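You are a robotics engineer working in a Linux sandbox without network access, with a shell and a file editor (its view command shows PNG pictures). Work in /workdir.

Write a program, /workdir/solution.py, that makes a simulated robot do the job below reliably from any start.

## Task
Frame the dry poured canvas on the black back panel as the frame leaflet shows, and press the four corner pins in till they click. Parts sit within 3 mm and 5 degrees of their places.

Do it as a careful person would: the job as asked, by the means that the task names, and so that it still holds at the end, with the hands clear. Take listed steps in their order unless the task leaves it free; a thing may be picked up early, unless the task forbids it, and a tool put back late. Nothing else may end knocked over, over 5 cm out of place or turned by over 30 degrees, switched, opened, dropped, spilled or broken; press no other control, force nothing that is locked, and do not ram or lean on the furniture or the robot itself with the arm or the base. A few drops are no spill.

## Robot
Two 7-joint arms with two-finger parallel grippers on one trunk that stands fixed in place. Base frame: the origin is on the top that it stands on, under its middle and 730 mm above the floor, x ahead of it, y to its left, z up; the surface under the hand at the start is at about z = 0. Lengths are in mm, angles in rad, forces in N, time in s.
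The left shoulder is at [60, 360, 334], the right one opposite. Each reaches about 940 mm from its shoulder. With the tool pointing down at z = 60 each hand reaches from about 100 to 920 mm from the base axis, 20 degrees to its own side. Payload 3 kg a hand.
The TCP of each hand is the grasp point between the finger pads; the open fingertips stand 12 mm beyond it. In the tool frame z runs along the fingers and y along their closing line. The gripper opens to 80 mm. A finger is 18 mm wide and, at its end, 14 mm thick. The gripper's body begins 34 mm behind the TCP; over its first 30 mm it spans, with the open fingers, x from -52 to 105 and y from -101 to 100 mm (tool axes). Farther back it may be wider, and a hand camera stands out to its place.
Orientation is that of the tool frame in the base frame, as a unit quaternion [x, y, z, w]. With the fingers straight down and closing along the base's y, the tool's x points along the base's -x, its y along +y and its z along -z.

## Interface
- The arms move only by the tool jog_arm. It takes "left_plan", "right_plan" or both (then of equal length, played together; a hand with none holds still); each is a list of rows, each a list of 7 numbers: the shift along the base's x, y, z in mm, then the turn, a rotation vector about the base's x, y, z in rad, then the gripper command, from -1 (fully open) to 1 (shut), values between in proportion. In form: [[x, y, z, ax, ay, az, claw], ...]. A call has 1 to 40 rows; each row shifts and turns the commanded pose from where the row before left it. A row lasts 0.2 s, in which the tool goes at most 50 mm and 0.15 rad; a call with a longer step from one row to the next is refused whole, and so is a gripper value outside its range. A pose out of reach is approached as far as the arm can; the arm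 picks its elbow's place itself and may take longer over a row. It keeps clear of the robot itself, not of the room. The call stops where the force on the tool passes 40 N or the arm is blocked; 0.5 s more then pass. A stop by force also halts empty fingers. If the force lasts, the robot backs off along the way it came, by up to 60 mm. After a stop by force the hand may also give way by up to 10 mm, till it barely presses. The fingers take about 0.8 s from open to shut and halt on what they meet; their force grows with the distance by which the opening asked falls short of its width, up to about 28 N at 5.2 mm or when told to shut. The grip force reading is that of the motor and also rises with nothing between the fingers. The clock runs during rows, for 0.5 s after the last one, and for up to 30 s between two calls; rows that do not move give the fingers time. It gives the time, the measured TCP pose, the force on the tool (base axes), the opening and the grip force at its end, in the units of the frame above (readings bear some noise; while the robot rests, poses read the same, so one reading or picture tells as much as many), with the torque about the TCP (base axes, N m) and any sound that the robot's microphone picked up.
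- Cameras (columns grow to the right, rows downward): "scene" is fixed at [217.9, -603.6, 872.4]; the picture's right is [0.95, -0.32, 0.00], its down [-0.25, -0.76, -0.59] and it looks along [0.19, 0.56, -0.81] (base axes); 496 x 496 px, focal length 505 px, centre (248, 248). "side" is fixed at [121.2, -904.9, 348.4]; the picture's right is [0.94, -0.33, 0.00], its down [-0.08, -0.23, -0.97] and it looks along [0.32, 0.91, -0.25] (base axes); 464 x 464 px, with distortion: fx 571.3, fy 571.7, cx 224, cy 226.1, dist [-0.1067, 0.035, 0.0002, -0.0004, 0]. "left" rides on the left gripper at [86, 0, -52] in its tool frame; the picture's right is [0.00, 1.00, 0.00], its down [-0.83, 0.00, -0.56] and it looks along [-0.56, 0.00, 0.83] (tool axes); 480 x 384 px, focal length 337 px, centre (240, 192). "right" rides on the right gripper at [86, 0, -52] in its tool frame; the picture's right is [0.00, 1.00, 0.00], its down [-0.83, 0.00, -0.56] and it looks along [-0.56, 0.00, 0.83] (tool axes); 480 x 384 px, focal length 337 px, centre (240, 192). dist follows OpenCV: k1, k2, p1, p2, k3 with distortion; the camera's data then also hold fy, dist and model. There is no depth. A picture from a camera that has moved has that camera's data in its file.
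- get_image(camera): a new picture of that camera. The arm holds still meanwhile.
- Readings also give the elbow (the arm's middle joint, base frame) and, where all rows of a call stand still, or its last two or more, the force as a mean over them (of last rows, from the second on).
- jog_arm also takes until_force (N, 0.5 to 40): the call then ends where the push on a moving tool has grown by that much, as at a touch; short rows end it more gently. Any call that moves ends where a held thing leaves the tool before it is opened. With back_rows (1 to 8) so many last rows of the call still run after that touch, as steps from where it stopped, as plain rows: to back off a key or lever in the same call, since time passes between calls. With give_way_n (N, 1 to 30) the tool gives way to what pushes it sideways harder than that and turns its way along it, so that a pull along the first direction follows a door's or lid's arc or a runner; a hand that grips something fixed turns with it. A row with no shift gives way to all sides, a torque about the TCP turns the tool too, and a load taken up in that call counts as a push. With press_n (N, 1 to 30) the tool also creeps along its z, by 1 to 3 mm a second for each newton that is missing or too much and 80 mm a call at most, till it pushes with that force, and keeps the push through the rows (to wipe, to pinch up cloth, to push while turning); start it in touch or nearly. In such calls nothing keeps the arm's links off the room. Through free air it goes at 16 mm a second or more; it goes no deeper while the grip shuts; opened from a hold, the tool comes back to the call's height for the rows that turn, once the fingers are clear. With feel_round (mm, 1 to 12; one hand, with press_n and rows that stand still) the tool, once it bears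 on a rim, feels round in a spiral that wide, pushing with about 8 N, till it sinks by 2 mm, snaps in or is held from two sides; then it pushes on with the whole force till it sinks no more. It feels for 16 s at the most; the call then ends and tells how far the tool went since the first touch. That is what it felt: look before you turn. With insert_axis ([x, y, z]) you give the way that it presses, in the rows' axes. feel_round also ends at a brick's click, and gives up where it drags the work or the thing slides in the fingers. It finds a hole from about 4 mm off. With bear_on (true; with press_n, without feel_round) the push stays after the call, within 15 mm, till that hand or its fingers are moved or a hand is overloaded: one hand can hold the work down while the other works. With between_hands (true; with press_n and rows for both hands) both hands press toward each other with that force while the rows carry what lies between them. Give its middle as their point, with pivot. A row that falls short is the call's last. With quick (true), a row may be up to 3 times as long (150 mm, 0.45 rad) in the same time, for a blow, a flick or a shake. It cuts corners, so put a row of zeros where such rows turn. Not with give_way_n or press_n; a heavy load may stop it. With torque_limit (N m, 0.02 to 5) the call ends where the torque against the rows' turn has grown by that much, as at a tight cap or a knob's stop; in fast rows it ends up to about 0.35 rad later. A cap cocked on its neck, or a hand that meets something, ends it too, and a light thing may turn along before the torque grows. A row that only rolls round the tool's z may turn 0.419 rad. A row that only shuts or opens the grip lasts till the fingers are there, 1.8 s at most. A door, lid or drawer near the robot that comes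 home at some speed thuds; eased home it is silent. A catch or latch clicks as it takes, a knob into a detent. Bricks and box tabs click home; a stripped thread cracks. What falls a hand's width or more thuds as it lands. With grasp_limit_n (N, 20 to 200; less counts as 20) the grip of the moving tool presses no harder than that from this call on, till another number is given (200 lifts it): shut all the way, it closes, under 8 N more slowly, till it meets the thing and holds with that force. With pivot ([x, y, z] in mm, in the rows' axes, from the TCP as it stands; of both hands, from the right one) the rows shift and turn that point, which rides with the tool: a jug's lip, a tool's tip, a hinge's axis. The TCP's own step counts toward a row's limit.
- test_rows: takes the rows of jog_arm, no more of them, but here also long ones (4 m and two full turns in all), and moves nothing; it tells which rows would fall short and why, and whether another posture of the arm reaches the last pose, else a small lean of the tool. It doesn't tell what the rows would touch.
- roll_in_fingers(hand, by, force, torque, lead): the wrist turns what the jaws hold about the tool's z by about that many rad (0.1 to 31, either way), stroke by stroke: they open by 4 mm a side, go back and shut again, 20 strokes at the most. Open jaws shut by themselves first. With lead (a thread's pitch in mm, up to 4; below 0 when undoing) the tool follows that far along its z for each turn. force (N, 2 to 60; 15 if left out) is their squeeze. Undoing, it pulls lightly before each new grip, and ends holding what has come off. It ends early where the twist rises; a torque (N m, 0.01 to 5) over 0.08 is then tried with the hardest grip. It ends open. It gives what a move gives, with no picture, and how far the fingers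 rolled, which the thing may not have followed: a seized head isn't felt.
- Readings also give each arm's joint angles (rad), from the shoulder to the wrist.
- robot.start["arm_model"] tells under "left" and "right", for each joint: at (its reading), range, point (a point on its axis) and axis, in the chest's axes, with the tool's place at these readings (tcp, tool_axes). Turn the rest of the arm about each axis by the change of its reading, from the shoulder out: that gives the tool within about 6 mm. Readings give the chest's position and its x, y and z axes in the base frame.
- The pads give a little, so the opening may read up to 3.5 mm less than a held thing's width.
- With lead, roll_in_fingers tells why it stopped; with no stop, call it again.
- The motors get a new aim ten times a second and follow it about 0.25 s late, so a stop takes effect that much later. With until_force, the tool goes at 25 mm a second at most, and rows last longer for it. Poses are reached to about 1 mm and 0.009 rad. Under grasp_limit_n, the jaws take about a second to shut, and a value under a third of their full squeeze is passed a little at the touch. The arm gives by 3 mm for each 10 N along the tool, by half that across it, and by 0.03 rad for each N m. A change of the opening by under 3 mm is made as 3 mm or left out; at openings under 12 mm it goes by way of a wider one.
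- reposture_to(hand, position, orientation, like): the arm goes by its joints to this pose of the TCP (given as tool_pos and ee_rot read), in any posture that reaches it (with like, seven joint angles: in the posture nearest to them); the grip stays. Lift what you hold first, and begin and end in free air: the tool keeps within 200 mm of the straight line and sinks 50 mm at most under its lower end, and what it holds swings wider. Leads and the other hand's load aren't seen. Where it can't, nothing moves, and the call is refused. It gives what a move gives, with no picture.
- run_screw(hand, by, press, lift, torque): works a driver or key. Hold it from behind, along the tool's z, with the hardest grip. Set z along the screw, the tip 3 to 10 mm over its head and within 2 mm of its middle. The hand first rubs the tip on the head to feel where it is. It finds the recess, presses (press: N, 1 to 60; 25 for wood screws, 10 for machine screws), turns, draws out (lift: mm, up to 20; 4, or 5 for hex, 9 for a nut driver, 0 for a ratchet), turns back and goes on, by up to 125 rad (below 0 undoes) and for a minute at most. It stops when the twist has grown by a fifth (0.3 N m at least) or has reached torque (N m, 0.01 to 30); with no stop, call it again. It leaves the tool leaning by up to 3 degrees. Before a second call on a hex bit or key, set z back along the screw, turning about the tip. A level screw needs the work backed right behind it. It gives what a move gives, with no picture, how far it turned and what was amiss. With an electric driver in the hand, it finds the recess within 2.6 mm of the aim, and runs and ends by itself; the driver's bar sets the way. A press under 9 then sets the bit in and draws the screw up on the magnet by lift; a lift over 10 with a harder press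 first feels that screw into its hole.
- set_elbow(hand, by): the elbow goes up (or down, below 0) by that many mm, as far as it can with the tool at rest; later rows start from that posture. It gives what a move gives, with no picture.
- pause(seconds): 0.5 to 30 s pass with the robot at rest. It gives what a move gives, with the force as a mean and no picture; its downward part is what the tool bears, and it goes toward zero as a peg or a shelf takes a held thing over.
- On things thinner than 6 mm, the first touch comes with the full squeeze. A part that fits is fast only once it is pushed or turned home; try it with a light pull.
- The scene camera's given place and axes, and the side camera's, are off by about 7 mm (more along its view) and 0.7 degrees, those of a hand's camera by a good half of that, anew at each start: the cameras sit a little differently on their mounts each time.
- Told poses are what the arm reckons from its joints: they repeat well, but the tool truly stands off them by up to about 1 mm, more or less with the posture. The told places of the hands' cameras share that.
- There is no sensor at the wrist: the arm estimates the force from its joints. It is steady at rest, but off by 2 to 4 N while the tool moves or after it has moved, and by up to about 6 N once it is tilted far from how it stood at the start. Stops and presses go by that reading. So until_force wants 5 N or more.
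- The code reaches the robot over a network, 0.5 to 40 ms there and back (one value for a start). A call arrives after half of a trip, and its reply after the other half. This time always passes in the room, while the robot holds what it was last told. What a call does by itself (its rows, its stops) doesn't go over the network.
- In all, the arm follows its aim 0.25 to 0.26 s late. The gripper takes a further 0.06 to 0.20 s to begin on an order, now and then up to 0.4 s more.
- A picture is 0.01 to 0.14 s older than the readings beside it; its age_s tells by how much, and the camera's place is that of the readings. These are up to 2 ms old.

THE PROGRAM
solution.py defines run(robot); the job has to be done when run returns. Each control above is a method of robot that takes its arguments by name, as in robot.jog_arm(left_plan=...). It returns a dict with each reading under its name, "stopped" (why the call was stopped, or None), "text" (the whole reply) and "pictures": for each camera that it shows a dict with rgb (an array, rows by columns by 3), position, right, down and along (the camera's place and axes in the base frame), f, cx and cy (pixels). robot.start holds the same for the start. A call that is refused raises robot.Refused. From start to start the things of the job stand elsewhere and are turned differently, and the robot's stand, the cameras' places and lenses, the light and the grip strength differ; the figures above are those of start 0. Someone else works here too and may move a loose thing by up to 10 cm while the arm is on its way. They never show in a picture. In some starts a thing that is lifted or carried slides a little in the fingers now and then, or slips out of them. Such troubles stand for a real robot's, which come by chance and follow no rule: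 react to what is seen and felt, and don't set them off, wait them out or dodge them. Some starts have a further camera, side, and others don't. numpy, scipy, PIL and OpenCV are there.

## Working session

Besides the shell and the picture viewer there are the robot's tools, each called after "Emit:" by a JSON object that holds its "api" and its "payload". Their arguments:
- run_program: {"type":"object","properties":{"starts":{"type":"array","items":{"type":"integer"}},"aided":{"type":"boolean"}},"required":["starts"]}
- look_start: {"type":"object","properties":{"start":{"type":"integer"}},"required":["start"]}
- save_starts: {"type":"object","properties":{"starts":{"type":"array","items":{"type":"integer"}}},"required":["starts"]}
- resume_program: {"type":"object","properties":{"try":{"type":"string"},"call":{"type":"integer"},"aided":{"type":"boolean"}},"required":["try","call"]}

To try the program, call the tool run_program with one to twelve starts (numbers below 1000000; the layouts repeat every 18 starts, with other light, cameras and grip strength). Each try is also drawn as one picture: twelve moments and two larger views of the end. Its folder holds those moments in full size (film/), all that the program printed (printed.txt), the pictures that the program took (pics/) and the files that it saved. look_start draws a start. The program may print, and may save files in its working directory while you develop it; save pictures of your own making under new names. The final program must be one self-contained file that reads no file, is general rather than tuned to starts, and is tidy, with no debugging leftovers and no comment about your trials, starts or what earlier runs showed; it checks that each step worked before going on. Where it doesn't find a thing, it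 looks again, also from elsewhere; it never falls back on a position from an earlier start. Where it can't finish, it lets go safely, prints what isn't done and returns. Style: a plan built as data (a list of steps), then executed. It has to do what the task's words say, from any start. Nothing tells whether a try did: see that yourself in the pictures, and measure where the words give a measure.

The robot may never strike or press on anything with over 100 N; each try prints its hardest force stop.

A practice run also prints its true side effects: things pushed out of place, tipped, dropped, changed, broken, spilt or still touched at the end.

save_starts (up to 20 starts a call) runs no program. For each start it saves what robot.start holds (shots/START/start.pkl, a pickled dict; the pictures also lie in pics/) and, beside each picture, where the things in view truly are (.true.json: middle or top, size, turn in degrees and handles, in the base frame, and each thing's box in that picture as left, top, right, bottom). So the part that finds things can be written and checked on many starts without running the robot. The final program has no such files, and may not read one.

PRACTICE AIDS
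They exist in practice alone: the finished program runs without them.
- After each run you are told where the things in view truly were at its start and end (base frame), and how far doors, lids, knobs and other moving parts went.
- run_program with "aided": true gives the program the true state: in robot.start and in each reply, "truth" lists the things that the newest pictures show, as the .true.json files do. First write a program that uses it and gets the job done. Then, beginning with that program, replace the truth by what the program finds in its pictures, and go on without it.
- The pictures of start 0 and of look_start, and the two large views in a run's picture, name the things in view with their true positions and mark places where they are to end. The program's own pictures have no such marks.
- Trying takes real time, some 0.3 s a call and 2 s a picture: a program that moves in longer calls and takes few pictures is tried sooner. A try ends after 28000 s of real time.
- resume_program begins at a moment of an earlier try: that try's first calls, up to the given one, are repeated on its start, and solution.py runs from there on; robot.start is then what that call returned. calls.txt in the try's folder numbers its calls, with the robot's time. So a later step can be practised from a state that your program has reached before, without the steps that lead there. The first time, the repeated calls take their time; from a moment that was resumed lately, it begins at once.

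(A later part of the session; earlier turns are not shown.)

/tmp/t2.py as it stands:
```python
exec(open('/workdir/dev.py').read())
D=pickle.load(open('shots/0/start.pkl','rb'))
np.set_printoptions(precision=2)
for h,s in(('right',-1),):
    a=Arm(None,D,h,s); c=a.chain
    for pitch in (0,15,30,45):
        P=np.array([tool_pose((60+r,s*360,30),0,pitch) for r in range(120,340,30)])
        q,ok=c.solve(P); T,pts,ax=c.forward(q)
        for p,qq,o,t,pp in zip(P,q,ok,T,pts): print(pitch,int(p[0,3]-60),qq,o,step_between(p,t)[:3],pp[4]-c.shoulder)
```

```bash
cd /workdir && cat src/g_shop.py && cat exp/t2.py
```

```text
# ---------------------------------------------------------------------------------------------
# The workshop: the arms, what is known of the bench, and looking about.
# ---------------------------------------------------------------------------------------------

class Shop:
    def __init__(self, robot):
        self.robot, self.readings = robot, dict(robot.start)
        self.arms = [Arm(robot, self.readings, name, side) for name, side in (("right", -1), ("left", 1))]
        self.right, self.left = self.arms
        self.bench, self.backdrop, self.scenery, self.parts, self.lost = None, [], [], [], []
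        self.odds = {shape: 0.02 + 0.1 * inside(SPOTS, BOARD.boxes, 40) for shape in SEATS}
        self.ground = Relief([box((0, 750), (-750, 800), (0, 120)), box((480, 750), (-750, 800), (0, 270))])

    def furnish(self, leaflet_boxes):
        """Builds the relief of all that stays where it is."""
        columns = [b for arm in self.arms for b in placed(shift(*arm.chain.shoulder[:2]), COLUMN)]
        self.backdrop = leaflet_boxes + columns + MAST + placed(self.bench, LAUNDRY)
        self.scenery = self.backdrop + placed(self.bench, FIXTURES + PEG_BOXES)
        self.ground = Relief(self.scenery + placed(self.bench, WALLS))

    def boxes(self, *but):
        """The boxes of the parts that no hand holds, but for some."""
        skipped = [*but, *(arm.load for arm in self.arms)]
        return [b for part in self.parts if part not in skipped for b in part.boxes]

    def loose(self, *shapes):
        return [part for part in self.parts if part.shape in shapes and not part.seated]

    def relief(self, *but):
        return Relief(self.boxes(*but), self.ground)

    def other(self, arm):
        return self.left if arm is self.right else self.right

    def room_for(self, arm):
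        """The relief that an arm has to keep clear of, with the other one if that is at work."""
        return Relief([] if self.other(arm).parked else self.other(arm).boxes, self.relief())

    def go(self, arm, goal):
        self.make_way(arm)
        self.travel(arm, goal)

    def make_way(self, arm):
        if not self.other(arm).load:
            self.park(self.other(arm))

    def travel(self, arm, goal):
        arm.goal, refused = goal, []
        if not arm.load and arm.gap < arm.opening - 2:
            arm.set_gap(arm.gap)
        for _ in range(4):
            for T, angles in route(arm, goal, self.room_for(arm), refused):
                try:
                    arm.pass_to(T, angles)
                except Blocked:
                    refused.append(T[:3, 3])
                    break
            else:
                return
        raise Trouble(f"the {arm.name} arm finds no way")

    def within_reach(self, arm, goal):
        """Whether a hand can be taken to a pose, the other one being out of the way."""
        self.make_way(arm)
        return arm.reaches(goal)

    def park(self, arm):
        if not arm.parked:
            self.travel(arm, arm.rest)

    def look(self, arm, T):
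        self.go(arm, T)
        return arm.look()

    def nearer_arm(self, place):
        return min(self.arms, key=lambda arm: np.linalg.norm(place - arm.chain.shoulder))

    def arm_at_work(self):
        return max(self.arms, key=lambda arm: math.dist(arm.aim[:3, 3], arm.rest[:3, 3]))

    def forget(self, part):
        """Gives a part up as lost. It is likely to be near, unless others were lost at that place."""
        doubts = sum(math.dist(part.place, place) < 30 for place in self.lost)
        away = np.linalg.norm(apply(self.bench, SPOTS)[:, :2] - part.place[:2], axis=1)
        self.odds[part.shape] += 0.3 ** doubts * np.exp(-(away / 130) ** 2)
        self.parts.remove(part)
        self.lost.append(part.place)

    def free_seats(self, shape):
        """The seats for a shape that no part has taken. A pin's seat goes by the rail that it is in."""
        seats = self.bench @ np.array(SEATS[shape])
        for rail in self.parts:
            if shape is PIN and rail.shape is UPPER_RAIL and rail.seated:
                for hole in apply(rail.T, [(-90, 0, 0), (90, 0, 0)]):
                    nearest = np.linalg.norm(seats[:, :3, 3] - hole, axis=1).argmin()
                    seats[nearest, :2, 3] += 0.7 * (hole - seats[nearest, :3, 3])[:2]
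        taken = [part.place for part in self.parts if part.shape is shape and part.seated]
        return [S for S in seats if all(math.dist(S[:3, 3], place) > 20 for place in taken)]

    def relief_before(self, shape, *but):
        """The relief as it will be when the parts that go in before this shape are in their seats."""
        earlier = list(itertools.takewhile(lambda other: other is not shape, SEATS))
        seated = [b for other in earlier for S in SEATS[other] for b in placed(self.bench @ S, other.boxes)]
        return Relief(seated, self.relief(*but, *self.loose(*earlier)))

    def missing(self, shapes):
        return sum(len(SEATS[shape]) for shape in shapes) - sum(part.shape in shapes for part in self.parts)

    def sight_parts(self, views):
        """Adds whatever the views show of the parts that are missing."""
        for lookalikes in LOOKALIKES:
            shapes = [shape for shape in lookalikes if self.missing([shape])]
            if shapes and views:
                for score, part in sighted(shapes, self.missing(shapes), views, self.bench, self.backdrop, self.relief(), self.parts):
                    if score > SURE and self.missing([part.shape]):
                        self.parts.append(part)


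SURE, LIKELY = 0.62, 0.45
LOOKALIKES = [[CANVAS], RAILS, [SPACER], [PIN]]
OVERVIEWS = [(330, 20), (330, -160), (330, 180), (440, 0)]
PANEL_VIEWS = [(50, 20), (0, -5), (0, 34), (-100, 10)]


def glance(shop, arm, place, distance, yaw, pitch):
    """A picture of a place in the bench's frame, from as near to this side as the arm gets with ease."""
    changes = np.array(list(itertools.product((0, 30, 60), (0, -20, 20), (0, -12, 12))))
    poses = np.array([looking_at(apply(shop.bench @ shift(x), place), distance, yaw + a, pitch + b) for x, a, b in changes])
    (costs,) = hand_costs([arm], poses, shop.ground, (abs(changes) / (30, 20, 12)).sum(1))
    return shop.look(arm, poses[costs.argmin()])


def survey(shop):
    """Finds the panel, the leaflet and the loose parts, and how the hands' cameras are mounted."""
    for arm in shop.arms:
        arm.lens = Lens()
    for x, y in OVERVIEWS:
        overview = shop.look(shop.right, looking_at((x, y, 0), 440, 0, CAMERA_LEAN))
        shop.bench = find_panel(overview)
        if shop.bench is not None:
            break
    else:
        raise Trouble("the back panel is not in sight")
    shop.furnish(placed(shop.bench, BEYOND_BOARD))
    of_panel, of_leaflet, of_board = [], [], [overview]
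    for arm in shop.arms:
        of_panel += [glance(shop, arm, PANEL_TOP * UP, 240, yaw * arm.side, pitch) for yaw, pitch in PANEL_VIEWS]
        of_leaflet.append(shop.look(arm, tool_pose(apply(shop.bench, (40, 70 * arm.side, 320)))))
        of_board += [glance(shop, arm, (0, y * arm.side, 0), 345, -90 * arm.side, 34) for y in (100, 230, 355)]
    bench, agreement = calibrate(of_panel, shop.bench)
    if agreement < 0.4:
        raise Trouble("the pictures of the back panel do not agree")
    shop.bench = fit(BOARD, bench, of_board, (0, 0, 0, 0, 0, 1), placed(bench, PANEL.boxes))[1]
    leaflet = find_leaflet(of_leaflet, shop.bench)
    shop.furnish(placed(shop.bench, BEYOND_BOARD) if leaflet is None else placed(leaflet, LEAFLET.boxes))
    shop.sight_parts(of_board + of_leaflet)
import functools
def truth_of(part_shape,place):
    N={'spacer':'canvas spacer','lower rail':'lower frame rail','upper rail':'upper frame rail','pin':'corner pin','canvas':'dry poured canvas'}
    tr=[t for t in (REC.views[-1]['truth'] or []) if t['name']==N.get(part_shape.name)]
    if not tr: return ''
    t=min(tr,key=lambda t:math.dist(t['centre'],place)); return 'true-est %s tilt %s'%(np.array(t['centre'])-place,t.get('tilt'))
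def deg(T): return untwist(T)*[1,1,1,57.3,57.3,57.3]
def wrap(name,after=None,before=None):
    f=globals()[name]
    def g(*a,**k):
        if before: before(*a,**k)
        r=f(*a,**k)
        if after: after(r,sys._getframe(1).f_code.co_name,*a,**k)
        return r
    globals()[name]=g
def _fit(r,who,shape,T,*a,**k):
    if who in('last_look','lay_canvas','watch'): note(who,shape.name,'%.2f'%r[0],deg(inverse(T)@r[1]),truth_of(shape,r[1][:3,3]))
wrap('fit',_fit)
_lal=look_at_load; LOADS=[]
def look_at_load(shop,arm):
    global fit
    f=fit; got=[]; before=arm.T@arm.hold
    def g(*a,**k): got.append(f(*a,**k)); return got[-1]
    fit=g
    try: _lal(shop,arm)
    finally: fit=f
    LOADS.append((REC.n,arm.load.shape.name,before,arm.load.T))
    note('look_at_load',arm.load.shape.name,'%.2f'%got[0][0]+('/%.2f'%max(x[0] for x in got) if len(got)>1 else ''),deg(inverse(before)@arm.load.T),truth_of(arm.load.shape,arm.load.place))
def _low(r,who,*a): note('LOWERED',r,'drop %.1f'%a[-1])
wrap('lower_bar',_low); wrap('lower_pin',_low)
wrap('edge_in',lambda r,who,arm,t:note('EDGE',r if r is None else (r-t)[:3,3]))
_feel=feel_in
def feel_in(arm,goal,offsets,*a):
    seen=[]
    def gen():
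        for o in offsets:
            yield o
            seen.append(round(float((arm.T-goal)[2,3]),1))
    r=_feel(arm,goal,gen(),*a); note('FELT',arm.load.shape.name,r,seen,'end',(arm.T-goal)[:3,3],'depth %.1f'%a[1]); return r
def _settled(r,who,g,*a):
    if who=='inspect': note('inspect',g[0][0].name,'%.2f'%r[0],deg(inverse(g[0][1])@r[1].T),truth_of(g[0][0],r[1].place),'at',apply(inverse(SHOP.bench),r[1].place),'misfit %.1f'%misfit(SHOP,r[1]))
wrap('settled',_settled)
def _sighted(r,who,*a):
    for s,p in r: note('sighted',p.shape.name,'%.2f'%s,apply(inverse(SHOP.bench),p.place),'up %.2f'%p.T[2,2])
wrap('sighted',_sighted)
def desc(p):
    G=p.square; skew=math.degrees(np.linalg.norm(step_between(G,p.grip)[3:]))
    if p.part.shape is PIN: d='l%d%s'%(round(math.degrees(math.asin(-G[2,2]))),'' if G[2,0]<1e-6 else 'f')+('E' if abs(G[2,1])>.5 else 's' if apply(G,(0,0,8))[2]<12 else '')
    else: d='o%d/p%d'%(apply(G,(0,0,12))[0],round(math.degrees(math.asin(G[0,2]))))
    return '%s %s %s%.1f(%s k%d d%.1f)'%(p.part.shape.name,apply(inverse(SHOP.bench),p.part.place),p.arm.name[0].upper(),p.cost,d,round(skew),p.detour)
wrap('take',before=lambda shop,pick:note('PICK',desc(pick)))
wrap('best_landing',lambda r,who,*a:r or note('NO LANDING'))
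wrap('ways_out',lambda r,who,part,rel:note('DRAG',part.shape.name,apply(inverse(SHOP.bench),part.place),[w[:2].round() for w in r[:3]]))
wrap('sweep',lambda r,who,shop,pin:note('DRAG swept',r),lambda shop,pin:note('DRAG sweep',apply(inverse(SHOP.bench),pin.place)))
wrap('make_stroke',before=lambda shop,pick,P:note('DRAG stroke',pick.arm.name,'way',(P[2]-P[1])[:2,3].round(),'ends',apply(P[1],[(100,0,-17),(-100,0,-17)]).round().tolist()))
wrap('slide',before=lambda shop,part,way,arm,T:note('DRAG slide',sys._getframe(2).f_code.co_name,part.shape.name,apply(inverse(SHOP.bench),part.place),way[:2].round(),arm.name,apply(inverse(SHOP.bench)@T,(0,0,12)),'z',T[:3,2].round(1),'y',T[:3,1].round(1)))
wrap('shove',lambda r,*a:r or note('DRAG no shove'))
wrap('can_wait',lambda r,who,shop,pin:note('WAIT',r and desc(r)))
wrap('hand_over',lambda r,*a:note('HANDOVER',r))
wrap('let_go',lambda r,who,*a:who=='set_down' and note('LAID',apply(inverse(SHOP.bench),r.place)))
STATES={}
def keep(shop,*a):
    STATES[REC.n]=dict(bench=shop.bench,backdrop=shop.backdrop,parts=[(p.shape.name,p.T,p.seated) for p in shop.parts],lost=list(shop.lost),odds={k.name:v.astype(np.float16) for k,v in shop.odds.items()},lens=[(a.lens.error,a.lens.board_tints) for a in shop.arms],gaps=[a.gap for a in shop.arms],model=shop.readings['arm_model'],step=STEP)
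    pickle.dump(STATES,open('states.pkl','wb')); note('STATE',*[x.name for x in a],'cpu %.0f real %.0f'%(time.process_time(),time.time()-REC.t0))
wrap('advance',before=keep); wrap('free_pins',before=keep)
_print=print
def print(*a,**k):
    if 'file' in k: return _print(*a,**k)
    note('SAYS',*a); REC.troubles+=1
    if REC.troubles>globals().get('TROUBLES',11): raise Exception('dev: too many troubles')
    if not a[0].startswith('Trying'): _print(*a)
_Shop=Shop
RESUME=globals().get('RESUME')
def Shop(robot):
    global SHOP
    if RESUME:
        s=RESUME; robot.start=dict(robot.start,arm_model=s['model']); robot.start.setdefault('chest position',[0,0,333.9])
    SHOP=shop=_Shop(robot)
    if RESUME:
        S={x.name:x for x in SEATS}; shop.bench=s['bench']; shop.furnish(s['backdrop'][:2] if 'backdrop' in s else s['scenery'][len(FIXTURES+PEG_BOXES):][:2])
        for k,T,seated in s['parts']: shop.parts.append(Part(S[k],T)); shop.parts[-1].seated=seated
        shop.lost=[p for p in s['lost'] if isinstance(p,np.ndarray)]; shop.odds.update({S[k]:v.astype(float) for k,v in s.get('odds',{}).items()})
        for a,l,g in zip(shop.arms,s['lens'],s['gaps']): a.lens.error,a.lens.board_tints=l; a.gap=g
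    return shop
def _step(k,st):
    def act(shop,*a):
        global STEP; STEP=k
        if RESUME and k<RESUME['step'] or k>globals().get('LAST',99): return
        st.action(shop,*a)
    return st._replace(action=act)
PLAN=[_step(k,st._replace(action=globals()[st.action.__name__] if st.action.__name__=='free_pins' else st.action)) for k,st in enumerate(PLAN)]
real_run=run
def run(robot):
    R=Rec(robot)
    try: real_run(R)
    except Exception as e: _print(e if str(e).startswith('dev:') else traceback.format_exc()[-900:])
    note('END cpu %.0f real %.0f'%(time.process_time(),time.time()-REC.t0)); R.save(loads=LOADS)
```

```bash
cd /workdir && sed -n 1,320p src/i_skills.py
```

```text
# ---------------------------------------------------------------------------------------------
# Looking closely.
# ---------------------------------------------------------------------------------------------

MOST_LOOKS = 20


def two_views(shop, arm, points, distance, boxes):
    """Two pictures of these points from different sides, each where the boxes hide few of them."""
    shop.make_way(arm)
    middle, relief = points.mean(0), shop.room_for(arm)
    poses = np.array([looking_at(middle, distance * k, yaw, pitch)
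                      for k in (1, 1.3, 1.8) for yaw in range(0, 360, 20) for pitch in (-15, 5, 20, 34, 55)])
    eyes = clouds_at(poses, CAMERA_PLACE[None])[:, 0]
    sights = eyes - middle
    costs = summed(2 * np.log(np.linalg.norm(sights, axis=1) / distance),
                   lambda k: tightness(relief, clouds_at(poses[k], OPEN_HAND_SKIN), (10, 20), (25, 40)))
    costs = summed(hand_costs([arm], poses, relief, costs)[0],
                   lambda k: [4 * hidden(eye, points, boxes).mean() for eye in eyes[k]])
    arm.gap, views = FULL_OPENING, []
    while len(views) < 2 and np.isfinite(costs.min()):
        turns = [np.linalg.norm(step_between(arm.aim, T)[3:]) for T in poses]
        k = np.argmin(costs + 0.3 * np.array(turns))
        costs[k] = np.inf
        if shop.within_reach(arm, poses[k]):
            views.append(shop.look(arm, poses[k]))
            costs += 5 * ramp(unit(sights) @ unit(sights[k]), 0.8, 0.95)
    return views


def close_views(shop, arm, shape, T, boxes):
    return two_views(shop, arm, apply(T, shape.core[::2]), 150 + 0.45 * max(shape.size), boxes)


def search(shop, shape):
    """Looks for the missing parts of a shape, each time where one is likeliest to lie unseen."""
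    relief, boxes, odds = shop.relief(), shop.scenery + shop.boxes(), shop.odds[shape]
    spots = apply(shop.bench, SPOTS)
    spots[:, 2] = relief.under(spots) + 6
    odds[spots[:, 2] > 80] = 0
    near = np.linalg.norm(spots[::7, None] - spots, axis=2) < 90
    for _ in range(MOST_LOOKS):
        patch = near[np.argmax(near @ odds)]
        points = spots[patch][np.argsort(-odds[patch])[:60]]
        odds[patch] *= 0.5
        views = two_views(shop, shop.nearer_arm(points[0]), points, 270, boxes)
        for view in views:
            odds[view.shows(spots, boxes) & (np.linalg.norm(view.project(spots) - view.centre, axis=1) < 170)] *= 0.35
        shop.sight_parts(views)
        if not shop.missing([shape]):
            return
    raise Stuck(f"the {shape.name} is nowhere to be seen")


def floor_of(shop, part):
    """The relief of what a loose part may rest on, or None for one that sits on pegs or in a hole."""
    if part.shape is PIN and part.T[2, 2] > 0.9 or misfit(shop, part) < 22:
        return None
    return shop.relief(*(other for other in shop.parts if other.place[2] >= part.place[2]))


def apart(shape, A, B):
    """How far any point of a shape is at pose A from where it is at pose B."""
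    points = np.array([TIP, -TIP]) if shape is PIN else shape.skin
    return np.linalg.norm(apply(A, points) - apply(B, points), axis=1).max()


def nearest_seat(shop, part):
    return min(alike(part.shape, shop.bench @ np.array(SEATS[part.shape])), key=lambda S: apart(part.shape, S, part.T))


def misfit(shop, part):
    return apart(part.shape, nearest_seat(shop, part), part.T)


def lose(shop, part, why):
    shop.forget(part)
    raise Trouble(f"the {part.shape.name} {why}")


def inspect(shop, arm, part):
    """Measures where a part is, from close by."""
    boxes = shop.scenery + shop.boxes(part)
    views = close_views(shop, arm, part.shape, part.T, boxes)
    guesses = [part.T]
    if part.shape is CANVAS:
        level = shift(*part.place[:2], SEATS[CANVAS][0][2, 3] + 5) @ turn("z", heading(part.T[:3, 0]))
        guesses += [level @ turn("z", a) @ shift(5) @ turn("y", 4.5) @ turn("z", -a) for a in (0, 90, 180, 270)]
    found = [settled([(part.shape, T) for T in guesses], views, boxes, floor_of(shop, part))]
    if found[0][0] < SURE and views:
        others = [other for other in shop.parts if other is not part]
        anew = sighted([part.shape], 1, views, shop.bench, shop.backdrop, shop.relief(part), others)
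        found += [(score, seen) for score, seen in anew
                  if score > SURE and (found[0][0] < LIKELY or math.dist(seen.place, part.place) < 30)]
    score, seen = max(found, key=lambda pair: pair[0])
    if score < LIKELY:
        lose(shop, part, "is not where it was")
    part.T, part.looks = seen.T, part.looks + 1


def last_look(shop, part, *arms):
    """Measures once more, from just above it, where on the level a part is, if it can be seen."""
    steep, views, boxes = abs(part.T[2, :3]) > 0.7, [arm.look() for arm in arms], shop.scenery + shop.boxes(part)
    if colour_share(part.shape, part.T, views, boxes)[1] < 0.25:
        return
    score, T = fit(part.shape, part.T, views, np.r_[3 * ~steep, 3 * steep], boxes, (12, 8, 5, 3, 2, 2))
    if score < 0.3 or math.dist(T[:3, 3], part.place) > 4:
        lose(shop, part, "has been moved")
    part.T = T


def look_at_load(shop, arm):
    """Measures how a part sits in the fingers, between which it may have slid and swivelled."""
    view, part, boxes = arm.look(), arm.load, shop.boxes()
    closing = abs(arm.hold[1, :3]) > 0.7
    spread = np.r_[np.where(closing, 0.7, 2), np.where(closing, 4, 1.5)]
    anchors = [TIP, HEAD] if part.shape is PIN else [apply(inverse(arm.hold), 6 * UP)]

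    def fitted(slide, swivel):
        guess = arm.T @ shift(slide, 0, 6) @ turn("y", swivel) @ shift(z=-6) @ arm.hold
        return fit(part.shape, guess, [view], spread, boxes, (16, 12, 8, 5, 3, 2, 2), anchors=anchors)

    score, T = fitted(0, 0)
    if score < 0.4:
        other = max(itertools.starmap(fitted, itertools.product((-4, 0, 4), range(-24, 25, 6))), key=lambda f: f[0])
        score, T = other if other[0] > score + 0.12 else (score, T)
    if score > 0.3:
        arm.hold = inverse(arm.T) @ T
    part.T = arm.T @ arm.hold


# ---------------------------------------------------------------------------------------------
# Taking parts and setting them down.
# ---------------------------------------------------------------------------------------------

def hover_over(shop, T, height):
    """The tool pose above T whose fingers are that far above all that is near them."""
    (room,) = shop.relief().headroom(finger_clouds(T[None], 0, 20), 2)
    return shift(z=max(height - room[0], height)) @ T


def take(shop, pick):
    arm, part, relief = pick.arm, pick.part, shop.relief(pick.part)
    gaps = [gap for gap in (8, 6, 4.5, 3.5)
            if relief.headroom(finger_clouds((part.T @ pick.grip)[None], pick.width, gap), 3)[0] > 0.7]
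    arm.gap = pick.width + 2 * max(gaps, default=LEAST_GAP)
    shop.go(arm, hover_over(shop, part.T @ pick.grip, 20))
    last_look(shop, part, arm)
    goal = part.T @ pick.grip
    arm.move(hover_over(shop, goal, 4), speed=8)
    if arm.touch(goal, 8, 3) and arm.T[2, 3] > goal[2, 3] + 1.2:
        raise Trouble(f"the fingers met something beside the {part.shape.name}")
    miss = apply(inverse(arm.T), goal[:3, 3]) * (1, 0, 1)
    arm.set_gap(0)
    (width,) = widths_across(part.shape, pick.square[None], -2)
    if not width - 4 < arm.opening < pick.width + 2:
        raise Trouble(f"the fingers missed the {part.shape.name}")
    if arm.touch(shift(z=12) @ arm.aim, 18, 4):
        raise Trouble(f"the {part.shape.name} is caught on something")
    arm.load, arm.hold = part, shift(*miss) @ inverse(pick.square)
    arm.move(shift(z=25) @ arm.aim, speed=8)
    look_at_load(shop, arm)


def let_go(shop, arm):
    part = arm.load
    part.T = arm.T @ arm.hold
    arm.load = None
    arm.set_gap(arm.opening + 1 + 2 * RELEASE_GAP)
    arm.move(hover_over(shop, arm.aim, 20), speed=8)
    return part


def best_landing(shop, arm, targets, most_drop):
    """The best of the target poses for what a hand holds, and how far above it to let go; or None."""
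    part, grip = arm.load, inverse(arm.hold)
    costs, drops = landings([arm], part.shape, grip[None], np.array(targets), shop.relief(), most_drop)
    for k in np.argsort(costs[0, 0])[:8]:
        if np.isfinite(costs[0, 0, k]) and shop.within_reach(arm, shift(z=drops[0, k]) @ targets[k] @ grip):
            return targets[k], drops[0, k]
    return None


def resting_places(shop, arm):
    """Yields poses on level ground, well clear of the frame, for what a hand holds, as (cost, pose).
    A pin that cannot be laid flat is let go at a slant."""
    shape, grip, relief = arm.load.shape, inverse(arm.hold), shop.relief()
    spots = [(x, y) for x in range(-210, 121, 30) for y in range(-350, 351, 25) if max(abs(x), abs(y)) > 170]
    for slant in (0, -13, 13, -26, 26) if shape is PIN else (0,):
        stances = alike(PIN, [turn("y", slant) @ LYING]) if shape is PIN else np.array([turn("x", a) for a in (0, 90, -90)])
        stance = stances[np.argmin((stances @ grip)[:, 2, 2])]
        stance = shift(z=-apply(stance, shape.skin)[:, 2].min()) @ stance
        targets = np.array([shop.bench @ shift(x, y) @ turn("z", yaw) @ stance for x, y in spots for yaw in range(0, 360, 45)])
        clouds = clouds_at(targets, shape.skin[::3])
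        low, near, far = relief.under(clouds, -6).min(1), relief.under(clouds, 12).max(1), relief.under(clouds, 40).max(1)
        targets[:, 2, 3] += low
        level = (near - low < 1) & (low < BOARD_TOP + 1) & (off_columns(clouds, arm) > 25)
        costs = np.where(level, ramp(far - low, 0, 30) + ramp(abs(targets[:, 1, 3] - shop.bench[1, 3]), 200, 600), np.inf)
        costs = summed(costs, lambda k: landings([arm], shape, grip[None], targets[k], relief, 3)[0][0, 0])
        yield from ((costs[k] + abs(slant) / 13, targets[k]) for k in np.argsort(costs)[:np.isfinite(costs).sum()][:90:3])


def set_down(shop, arm, target):
    shop.go(arm, shift(z=20) @ target @ inverse(arm.hold))
    look_at_load(shop, arm)
    goal = target @ inverse(arm.hold)
    arm.move(shift(z=6) @ goal, speed=6)
    arm.touch(shift(z=-1) @ goal, 6)
    let_go(shop, arm).T = target


def lay_down(shop, arm):
    """Lays what a hand holds where it is best to be taken again."""
    shape, relief, options = arm.load.shape, shop.relief_before(arm.load.shape), []
    for cost, T in resting_places(shop, arm):
        best = min((total for total, _ in options), default=np.inf)
        if best - cost < 1.2 + 0.2 * len(options) + 0.8 * (shape is not PIN):
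            break
        if shop.within_reach(arm, T @ inverse(arm.hold)):
            most = min(best - cost, BY_THE_OTHER_HAND + BY_THE_TABLE)
            options.append((cost + pick_cost(shop.arms, Part(shape, T), shop.free_seats(shape), relief, most), T))
    if not options:
        raise Trouble(f"there is no room to lay down the {shape.name}")
    set_down(shop, arm, min(options, key=lambda option: option[0])[1])


def crowding(relief, place):
    """How much stands round a place, from 0 to 1."""
    around = np.concatenate([radius * circle(24)[0] for radius in (25, 50, 90, 130)])
    return ramp(relief.under(place + around), BOARD_TOP, 100).mean()


def can_slide(points, way, relief, margin):
    passed = points + np.linspace(0, 1, 40)[:, None, None] * way
    room = passed[..., 2] - relief.under(passed, margin)
    return (room > np.minimum(room[0], 0) - 2).all()


def ways_out(part, relief):
    """Shifts, roughly along its length, over which a part can slide; the most helpful first."""
    along, ways = unit(part.T[:3, part.shape.long_axis] * (1, 1, 0)), []
    for angle, length in itertools.product((0, 20, -20, 180, 160, -160), (20, 45, 75)):
        way = length * apply(turn("z", angle), along)
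        if can_slide(apply(part.T, part.shape.skin), way, relief, -1):
            ways.append((10 * crowding(relief, part.place + way) + length / 100, way))
    return [way for _, way in sorted(ways, key=lambda pair: pair[0])]


def pushes(shop, pin, relief):
    """The straight ways over which a pin's head can be pushed, as (crowding at the end, length, frame
    on the ground under the head with x along the way); those that end most in the open first."""
    head, ways = apply(pin.T, HEAD), []
    for angle, length in itertools.product(range(0, 360, 10), (45, 75, 110, 160, 220)):
        frame = shift(*head[:2], relief.under(head)) @ turn("z", angle + heading(shop.bench[:3, 0]))
        end = apply(frame, (length, 0, 0))
        in_range = within(apply(inverse(shop.bench), end)[:2], SEARCHED + (15, -15))
        if in_range and can_slide(frame[None, :3, 3], end - frame[:3, 3], relief, 6):
            ways.append((crowding(relief, end), length, frame))
    return sorted(ways, key=lambda way: way[0])


def find_again(shop, arm, pin, way):
    """Pins roll where they like, so those near the way of a push are looked for afresh."""
    track = pin.place + np.outer(np.linspace(0, 1.3, 14), way)
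    for other in shop.loose(PIN):
        if np.linalg.norm(track - other.place, axis=1).min() < 40:
            other.T = shift(*way / 2) @ other.T
            shop.forget(other)
    shop.sight_parts(two_views(shop, arm, track, 230, shop.scenery + shop.boxes()))


def least_dip(frame, edge, stroke, relief):
    """The slope at which an edge that starts on the ground clears everything, while it is moved to
    these places on the x axis of a frame. Its points lie 2 mm apart."""
    heights = relief.under(apply(frame, edge + np.outer(stroke, (1, 0, 0))[:, None]), 2).max(0) - frame[2, 3]
    return max(np.where(heights > 0.5, (heights + 0.6) / np.arange(1, 2 * len(edge), 2), 0).max(), 0.07)


def strokes_along(shop, pin, frame, length, relief):
    """Ways to push a pin's head along the x axis of a frame on the ground under it, with the side of
    a lower rail whose +x end dips to the ground so far beyond it, as (cost, poses of the rail).
    Unless it is pushed on its face, the head rolls round the tip, and it must neither get past the
    rail's end nor under the rail."""
    local = inverse(frame) @ pin.T
    (ahead, aside, _), behind = apply(local, TIP), apply(local, PIN.skin)[:, 0].min() - 16
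    balls = np.array([[*arm.chain.shoulder[:2], BALL_HEIGHT] for arm in shop.arms])
    for side, beyond in itertools.product(BOTH, (13, 19, 25, 32, 40, 50, 60)):
        edge = np.outer(beyond - np.arange(1, 200, 2), (0, side, 0))
        slope = least_dip(frame, edge, np.arange(behind - 10, length - 5, 4), relief)
        past_tip = beyond - side * aside
        swings_out = side * aside < 8 and (ahead > 0 or past_tip * slope < 7)
        cover = beyond if ahead > 4 * abs(aside) else min(beyond, past_tip - swings_out * math.hypot(ahead, aside))
        if slope > 0.55 or cover < 8 or beyond * slope > 11.5:
            continue
        blade = shift(0, side * beyond, 0.5) @ turn("z", 90 * side) @ turn("y", math.degrees(math.atan(slope)))
        poses = np.array([frame @ shift(x) @ blade @ shift(-100, 0, 17) for x in np.linspace(behind, length - 17, 2 + length // 20)])
        if np.linalg.norm(clouds_at(poses, LOWER_RAIL.skin)[:, :, None] - balls, axis=3).min() > BALL_RADIUS + 1.5:
            yield 3 * slope + 3 * ramp(cover, 30, 8) + 2 * ramp(max(beyond, past_tip) * slope, 8, 16), poses


def strokes(shop, pin):
    """Strokes that push a pin to where it can be taken, or at least farther into the open, and not
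    away from the panel, as (cost, poses of the rail, shift of the pin), cheapest first."""
    relief, inwards, found = shop.relief(pin), unit(shop.bench[:3, 3] - pin.place), []
    ways = ((crowded, length * frame[:3, 0], list(strokes_along(shop, pin, frame, length, relief)))
            for crowded, length, frame in pushes(shop, pin, relief) if frame[:3, 0] @ inwards > 0)
    for crowded, way, options in itertools.islice((way for way in ways if way[2]), 14):
        later = pick_cost(shop.arms, Part(PIN, shift(*way) @ pin.T), [], relief, AWKWARD)
        if later < AWKWARD or crowded < 0.8 * crowding(relief, apply(pin.T, HEAD)):
            found += [(cost + later + 10 * crowded, poses, way) for cost, poses in options]
    return sorted(found, key=lambda stroke: stroke[0])


def make_stroke(shop, pick, poses):
    """Takes a rail through three poses, draws it back as it came to the second, and puts it away."""
    arm, rail = pick.arm, pick.part
    inspect(shop, arm, rail)
    origin = rail.T
```

```bash
cd /workdir && sed -n 320,624p src/i_skills.py
```

```text
    origin = rail.T
    take(shop, pick)
    shop.go(arm, shift(z=10) @ poses[0] @ inverse(arm.hold))
    look_at_load(shop, arm)
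    arm.move(*poses @ inverse(arm.hold), speed=5, until_force=12)
    arm.move(shift(*10 * UP + (poses[0] - poses[1])[:3, 3]) @ arm.aim, speed=5)
    look_at_load(shop, arm)
    set_down(shop, arm, origin)


def sweep(shop, pin):
    """Takes a loose lower rail by one end, and pushes a pin into the open with the other. Tells
    whether there was a way to do that."""
    grips, relief = GRIPS[LOWER_RAIL], shop.relief(pin)
    grips = grips.square[(grips.detours == DIRECT) & (grips.square[:, 0, 3] < -35) & (grips.square[:, 2, 3] < 20)]
    widths = widths_across(LOWER_RAIL, grips)
    ends = [(rail, turn("z", a)) for rail in shop.loose(LOWER_RAIL) for a in (0, 180)]
    taking = np.array([pick_costs(shop.arms, rail.T @ spin @ grips, widths, shop.relief(rail)) for rail, spin in ends])
    for _, poses, way in strokes(shop, pin) if ends else ():
        costs = taking + np.max([hand_costs(shop.arms, T @ grips, relief) for T in poses[[0, len(poses) // 2, -1]]], 0)
        for e, a, g in zip(*np.unravel_index(np.argsort(costs, None)[:4], costs.shape)):
            (rail, spin), arm = ends[e], shop.arms[a]
            if costs[e, a, g] < 8 and all(shop.within_reach(arm, T @ grips[g]) for T in (rail.T @ spin, *poses[[0, -1]])):
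                pick = Pick(costs[e, a, g], rail, arm, spin @ grips[g], spin @ grips[g], widths[g], BY_THE_TABLE)
                make_stroke(shop, pick, np.array([poses[0] @ shift(-40), poses[0], poses[-1]]) @ spin)
                find_again(shop, arm, pin, way)
                return True
    return False


def best_slide(shop, poses, costs, way, relief):
    """The best arm and tool pose from which to slide shut fingertips along a way, or None."""
    def fingers(k):
        shares = np.linspace(0, 1, 2 + int(np.linalg.norm(way) / 15))
        rooms = [relief.headroom(finger_clouds(shift(*share * way) @ poses[k], 0, 0), 2)[0] for share in shares]
        return np.where(np.min(rooms, 0) > 0.7, 0, np.inf)

    costs = np.tile(summed(costs, fingers), (len(shop.arms), 1))
    for share in (0, 1, 0.5):
        costs += hand_costs(shop.arms, shift(*share * way) @ poses, relief, np.where(costs.min(0) < np.inf, 0, np.inf)) / 3
    for a, k in zip(*np.unravel_index(np.argsort(costs, None)[:6], costs.shape)):
        arm = shop.arms[a]
        if costs[a, k] < AWKWARD and shop.within_reach(arm, poses[k]) and arm.reaches(shift(*way) @ poses[k]):
            return arm, poses[k]
    return None


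def slide(shop, part, way, arm, T):
    """Lowers shut fingertips to a pose, or presses them on what they meet before, and slides them
    along a way."""
    spot, arm.gap = inverse(part.T) @ T, 0
    shop.go(arm, hover_over(shop, T, 20))
    arm.shunned.append(T)
    last_look(shop, part, arm)
    arm.move(shift(z=14) @ part.T @ spot, speed=6)
    if arm.touch(part.T @ spot, 6, 1.5):
        arm.move(shift(z=-2) @ arm.aim, speed=1)
    arm.touch(shift(*way) @ arm.aim, 15, 3)
    slid = (arm.T - part.T @ spot)[:2, 3]
    arm.move(shift(*-unit(way)) @ arm.T, hover_over(shop, arm.T, 20), speed=8)
    if part.shape is PIN:
        find_again(shop, arm, part, way)
    else:
        part.T = shift(*slid) @ part.T


def shove(shop, pin):
    """Pushes a pin's head into the open with shut fingertips, from behind or from over its shaft,
    along with any pins in its way. Tells whether there was a way to do that."""
    relief, cluttered, head = shop.relief(*shop.loose(PIN)), shop.relief(), apply(pin.T, HEAD)
    stances = list(itertools.product((-12, -16, -20, -24), (0, -6, 6), range(0, 360, 90), (-20, 0, 20), (-25, 0, 20, 38)))
    local = np.array([tips_at(shift(x, y) @ turn("z", side + yaw), lean, 6) for x, y, side, yaw, lean in stances])
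    costs = np.array([-x / 12 + abs(y) / 6 + abs(yaw) / 20 + abs(lean) / 25 for x, y, _, yaw, lean in stances])
    ways = [way for way in pushes(shop, pin, relief) if way[0] < 0.8 * crowding(relief, head) and way[1] < 200]
    for _, length, frame in sorted(ways, key=lambda way: way[0] + way[1] / 1500):
        poses = shift(z=head[2] - frame[2, 3]) @ frame @ local
        lifts = (0.7 - cluttered.headroom(finger_clouds(poses, 0, 0), 1)[0]).clip(0)
        poses[:, 2, 3] += lifts
        way = length * frame[:3, 0]
        best = best_slide(shop, poses, np.where(lifts < 10.5, costs + lifts / 10, np.inf), way, relief)
        if best:
            slide(shop, pin, way, *best)
            return True
    return False


def drag(shop, part):
    """Presses shut fingertips on a part and draws it towards the open. Their edge has to lie across
    a pin, or it would squeeze it aside. Tells whether there was a way to do that."""
    shape, relief, own = part.shape, shop.relief(part), Relief(part.boxes)
    along = part.T[:3, shape.long_axis]
    spots = part.place + np.outer((-0.45, -0.25, 0, 0.25, 0.45), along * max(shape.size))
    spots[:, 2] = own.under(spots, 1)
    frames = [shift(*spot) @ turn("z", yaw) for spot in spots for yaw in range(0, 360, 15)]
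    poses = np.array([tips_at(frame, lean, 3) for frame in frames for lean in (-25, -15, 0, 20, 38)])
    on_top = own.headroom(finger_clouds(poses, 0, 0), 0)[0] > -5.5
    steady = (shape is not PIN) | (poses[:, 2, 2] < -0.99) | (abs(poses[:, :3, 1] @ along) < 0.8)
    for way in ways_out(part, relief):
        best = best_slide(shop, poses, np.where(on_top & steady, 3 * (1 + poses[:, 2, 2]), np.inf), way, relief)
        if best:
            slide(shop, part, way, *best)
            return True
    return False


def hand_over(shop, giver):
    """Passes a bar that is held by its top and bottom to the other hand, which takes its sides.
    Tells whether there was room for that."""
    taker, part, own, relief = shop.other(giver), giver.load, inverse(giver.hold), shop.relief()
    taken = placed(own, HAND_BOXES + finger_boxes(0, 60))
    hand = np.concatenate([HAND_SKIN, skin(finger_boxes(0, 50), 6)])
    grips = [G for G, detour in zip(GRIPS[part.shape].square, GRIPS[part.shape].detours)
             if detour < BY_THE_OTHER_HAND and not any(inside(apply(G @ shift(z=z), hand), taken, 5).any() for z in (0, -20, -40))]
    ahead = 90 * giver.side * np.sign(own[0, 3])
    places = np.array([shift(x, y, 300) @ turn("z", ahead + yaw) @ turn("x", math.copysign(roll, -own[1, 2]))
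                       for x in (350, 420) for y in (-70, 0, 70) for yaw in (-25, 0, 25) for roll in (35, 45, 55)])
    if not grips:
        return False

    def aside(arm, T):
        return shift(0, 110 * arm.side) @ T @ shift(z=-40)

    def costs_for(arm, poses):
        return hand_costs([arm], aside(arm, poses), relief, hand_costs([arm], poses, relief)[0]).reshape(len(places), -1)

    costs = costs_for(taker, (places[:, None] @ grips).reshape(-1, 4, 4)) + costs_for(giver, places @ own)
    costs += [abs(G[0, 3]) / 60 + G[2, 3] / 10 for G in grips]
    if not np.isfinite(costs.min()):
        return False
    place, grip = (options[k] for options, k in zip((places, grips), np.unravel_index(costs.argmin(), costs.shape)))
    shop.go(giver, place @ own)
    look_at_load(shop, giver)
    goal, taker.gap = part.T @ grip, 45
    shop.travel(taker, aside(taker, goal))
    if not taker.move(goal @ shift(z=-40), goal, speed=5, until_force=10):
        taker.set_gap(0)
    if abs(taker.opening - part.shape.size[1]) < 3:
        taker.load, taker.hold, giver.load = part, inverse(grip), None
    empty = giver if taker.load else taker
    empty.set_gap(55)
    empty.move(empty.aim @ shift(z=-40), aside(empty, empty.aim), speed=10)
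    shop.park(empty)
    if empty is taker:
        raise Trouble(f"the {part.shape.name} did not pass from hand to hand")
    look_at_load(shop, taker)
    return True


# ---------------------------------------------------------------------------------------------
# Putting parts in their seats.
# ---------------------------------------------------------------------------------------------

def spiral(count, lengthwise, crosswise):
    """Level offsets that cover the ground evenly from the middle outwards, about so far apart."""
    k = np.arange(count)
    return np.sqrt(k / np.pi)[:, None] * np.c_[lengthwise * np.sin(2.4 * k), crosswise * np.cos(2.4 * k), 0 * k]


def feel_in(arm, goal, offsets, rim, depth, force):
    """Lowers what a hand holds at one offset after another, till it sinks past the height of a rim
    on its way down to a depth. Both are heights above the goal. Tells whether it did."""
    for offset in offsets:
        aim = shift(*offset) @ goal
        arm.move(shift(z=max(rim + 3 - (arm.aim - goal)[2, 3], 0)) @ arm.aim, shift(z=rim + 3) @ aim, speed=2)
        for _ in range(3):
            if not arm.touch(shift(z=depth) @ aim, force, 1.2) or (arm.T - goal)[2, 3] > rim - 0.8:
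                break
        if (arm.T - goal)[2, 3] < (rim + depth) / 2:
            return True
    return False


def lower_pin(arm, target, drop):
    """Tells whether the pin went into its hole."""
    goal, rim = target @ inverse(arm.hold), FIRST_MEETS[PIN]
    offsets = apply(turn("z", heading(goal[:3, 1]) + 90), spiral(12, 2.9, 2.1))
    if not feel_in(arm, goal, offsets, rim, rim - 10, 6):
        return False
    arm.touch(shift(z=drop + 1 - (arm.aim - goal)[2, 3]) @ arm.aim, 14, 2)
    return True


def levelled(T):
    """The pose of a bar that is stood upright on the middle line of its underside."""
    return shift(*apply(T, -17 * UP) + 17 * UP) @ turn("z", heading(T[:3, 0]))


def edge_in(arm, target):
    """An upper rail only just fits between the lower ones, so its far end goes in first, a little
    outside the frame, and feels for its neighbour. Gives the target as that shows it to be, or None."""
    grip = inverse(arm.hold)
    frame = levelled(target) @ turn("z", 180 * (grip[0, 3] > 0))
    outside = shift(*4 * unit(target[:2, 2])) @ target @ grip

    def at(x, z, dip):
        return frame @ shift(x + 80, 0, z - 17) @ turn("y", dip) @ shift(-80, 0, 17) @ inverse(frame) @ outside

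    arm.move(at(-5, 24, 6), speed=3)
    if arm.touch(at(-5, 10.5, 6), 8) or not arm.touch(at(8, 10.5, 6), 7, 0.4):
        return None
    x = frame[:3, 0] @ (arm.aim - at(0, 10.5, 6))[:3, 3] + 0.4
    if arm.touch(at(x, 12, 0), 9, 1.5):
        return None
    return shift(*(x - 1.3) * frame[:3, 0]) @ target


def lower_bar(shop, arm, target, drop):
    """Tells whether the bar went onto its pegs."""
    shape, offsets = arm.load.shape, spiral(16, 1.8, 1.4)
    if shape is UPPER_RAIL:
        target, offsets = edge_in(arm, target), spiral(10, 0.5, 1.7)
    if target is None:
        return False
    goal = target @ inverse(arm.hold)
    if not feel_in(arm, goal, apply(turn("z", heading(target[:3, 0])), offsets), PEG_HEIGHT, max(drop, 3), 9):
        return False
    arm.touch(shift(z=drop - 1.5 * (shape is SPACER) - (arm.aim - goal)[2, 3]) @ arm.aim, 9, 1.2)
    if shape in RAILS:
        upright = shift(*(arm.aim - goal)[:2, 3]) @ levelled(target) @ inverse(arm.hold)
        arm.set_gap(arm.opening + 4.5)
        arm.move(hover_over(shop, upright, 1), speed=1.5)
    return True


def seat(shop, arm):
    """Takes what a hand holds to a free seat, and lets go once it is felt to have gone in. Tells
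    whether a seat was within the hand's reach."""
    part, shape = arm.load, arm.load.shape
    for _ in range(2):
        landing = best_landing(shop, arm, ways_in(shape, shop.free_seats(shape)), MOST_DROP[shape])
        if landing is None:
            return False
        shop.go(arm, shift(z=FIRST_MEETS[shape] + 20) @ landing[0] @ inverse(arm.hold))
        look_at_load(shop, arm)
        landing = best_landing(shop, arm, landing[:1], MOST_DROP[shape] + 0.5)
        if landing and (lower_pin(arm, *landing) if shape is PIN else lower_bar(shop, arm, *landing)):
            let_go(shop, arm)
            part.T = shift(z=9 * (shape is PIN)) @ nearest_seat(shop, part)
            return True
        arm.move(shift(z=15) @ arm.aim, speed=3)
        look_at_load(shop, arm)
    raise Trouble(f"the {shape.name} does not go into its seat")


def press_pin(shop, pin):
    """Presses a pin home with shut fingertips, and feels how high its head then stands."""
    hole = nearest_seat(shop, pin)
    poses = np.array([tool_pose(apply(hole, FINGERTIP * UP - TIP), yaw) for yaw in range(0, 360, 30)])
    costs = hand_costs(shop.arms, poses, shop.relief(pin)) + [[arm is not shop.arm_at_work()] for arm in shop.arms]
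    a, k = np.unravel_index(costs.argmin(), costs.shape)
    arm, home = shop.arms[a], poses[k]
    arm.gap = 0
    shop.go(arm, shift(z=45) @ home)
    shop.readings["heard"] = ""
    for force, speed in ((6, 3), (18, 1.5), (26, 1.5), (34, 1.5)):
        arm.touch(shift(z=-0.4 * force - 4) @ home, force, speed)
        proud = arm.T[2, 3] - home[2, 3]
        if proud < -4 or proud < 1.5 and force > 6 and "snap" in shop.readings["heard"]:
            break
    arm.move(shift(z=45) @ home, speed=10)
    if proud < -4:
        lose(shop, pin, "is not in its hole")
    pin.T, pin.seated = shift(z=max(proud, 0)) @ hole, proud < 1.5


def lay_canvas(shop, canvas):
    """Squeezes the canvas between the open fingers of both hands and carries it onto the spacers.
    Its far side goes down first and is drawn against its spacer, so that the near side clears the other."""
    holds = {arm: tool_pose((0, 90 * arm.side, 5.5), -90 * arm.side) for arm in (shop.left, shop.right)}

    def facing():
        return max(alike(CANVAS, [canvas.T]), key=lambda T: T[0, 0])

    def carry(*poses, speed, **options):
        return drive({arm: [T @ hold for T in poses] for arm, hold in holds.items()}, speed, **options)

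    def between_hands():
        return np.mean([(arm.T @ inverse(hold))[:3, 3] for arm, hold in holds.items()], 0)

    shop.park(shop.right)
    for arm, hold in holds.items():
        arm.gap = FULL_OPENING
        shop.travel(arm, shift(40, 0, 110) @ facing() @ hold)
    last_look(shop, canvas, *holds)
    T = facing()
    carry(shift(z=30) @ T, speed=12)
    if carry(T, speed=5, until_force=8):
        raise Trouble("the fingers met something beside the canvas")
    drive({arm: [arm.aim] * 10 for arm in holds}, 5, exact=False, between_hands=True, press_n=15)
    if not 162 < math.dist(*(arm.T[:3, 3] for arm in holds)) < 173:
        raise Trouble("the hands missed the canvas")
    T = T @ shift(y=apply(inverse(T), between_hands())[1])
    holds = {arm: inverse(T) @ arm.aim for arm in holds}
    (seat_pose,) = shop.free_seats(CANVAS)
    carry(shift(z=10) @ T, speed=3)
    carry(shift(15, 0, 88 - T[2, 3]) @ T, shift(z=88 - seat_pose[2, 3]) @ seat_pose, shift(z=18) @ seat_pose, speed=10)
    home = shift(*seat_pose[:3, 3] + 18 * UP - between_hands()) @ seat_pose
    way_in = [(4, 16, 5), (4, 8, 5), (-2, 8, 5), (-2, 4.5, 0), (0, 4, 0)]
    carry(*(home @ shift(x, 0, z) @ turn("y", dip) for x, z, dip in way_in), speed=1.5)
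    carry(shift(z=-3) @ home, speed=1.5, until_force=8)
    drive({arm: [shift(0, 8 * arm.side) @ arm.aim, shift(0, 8 * arm.side, 25) @ arm.aim, shift(50, 8 * arm.side, 80) @ arm.aim]
           for arm in holds}, 8)
    canvas.T = seat_pose
    for arm in shop.arms:
        shop.park(arm)
```

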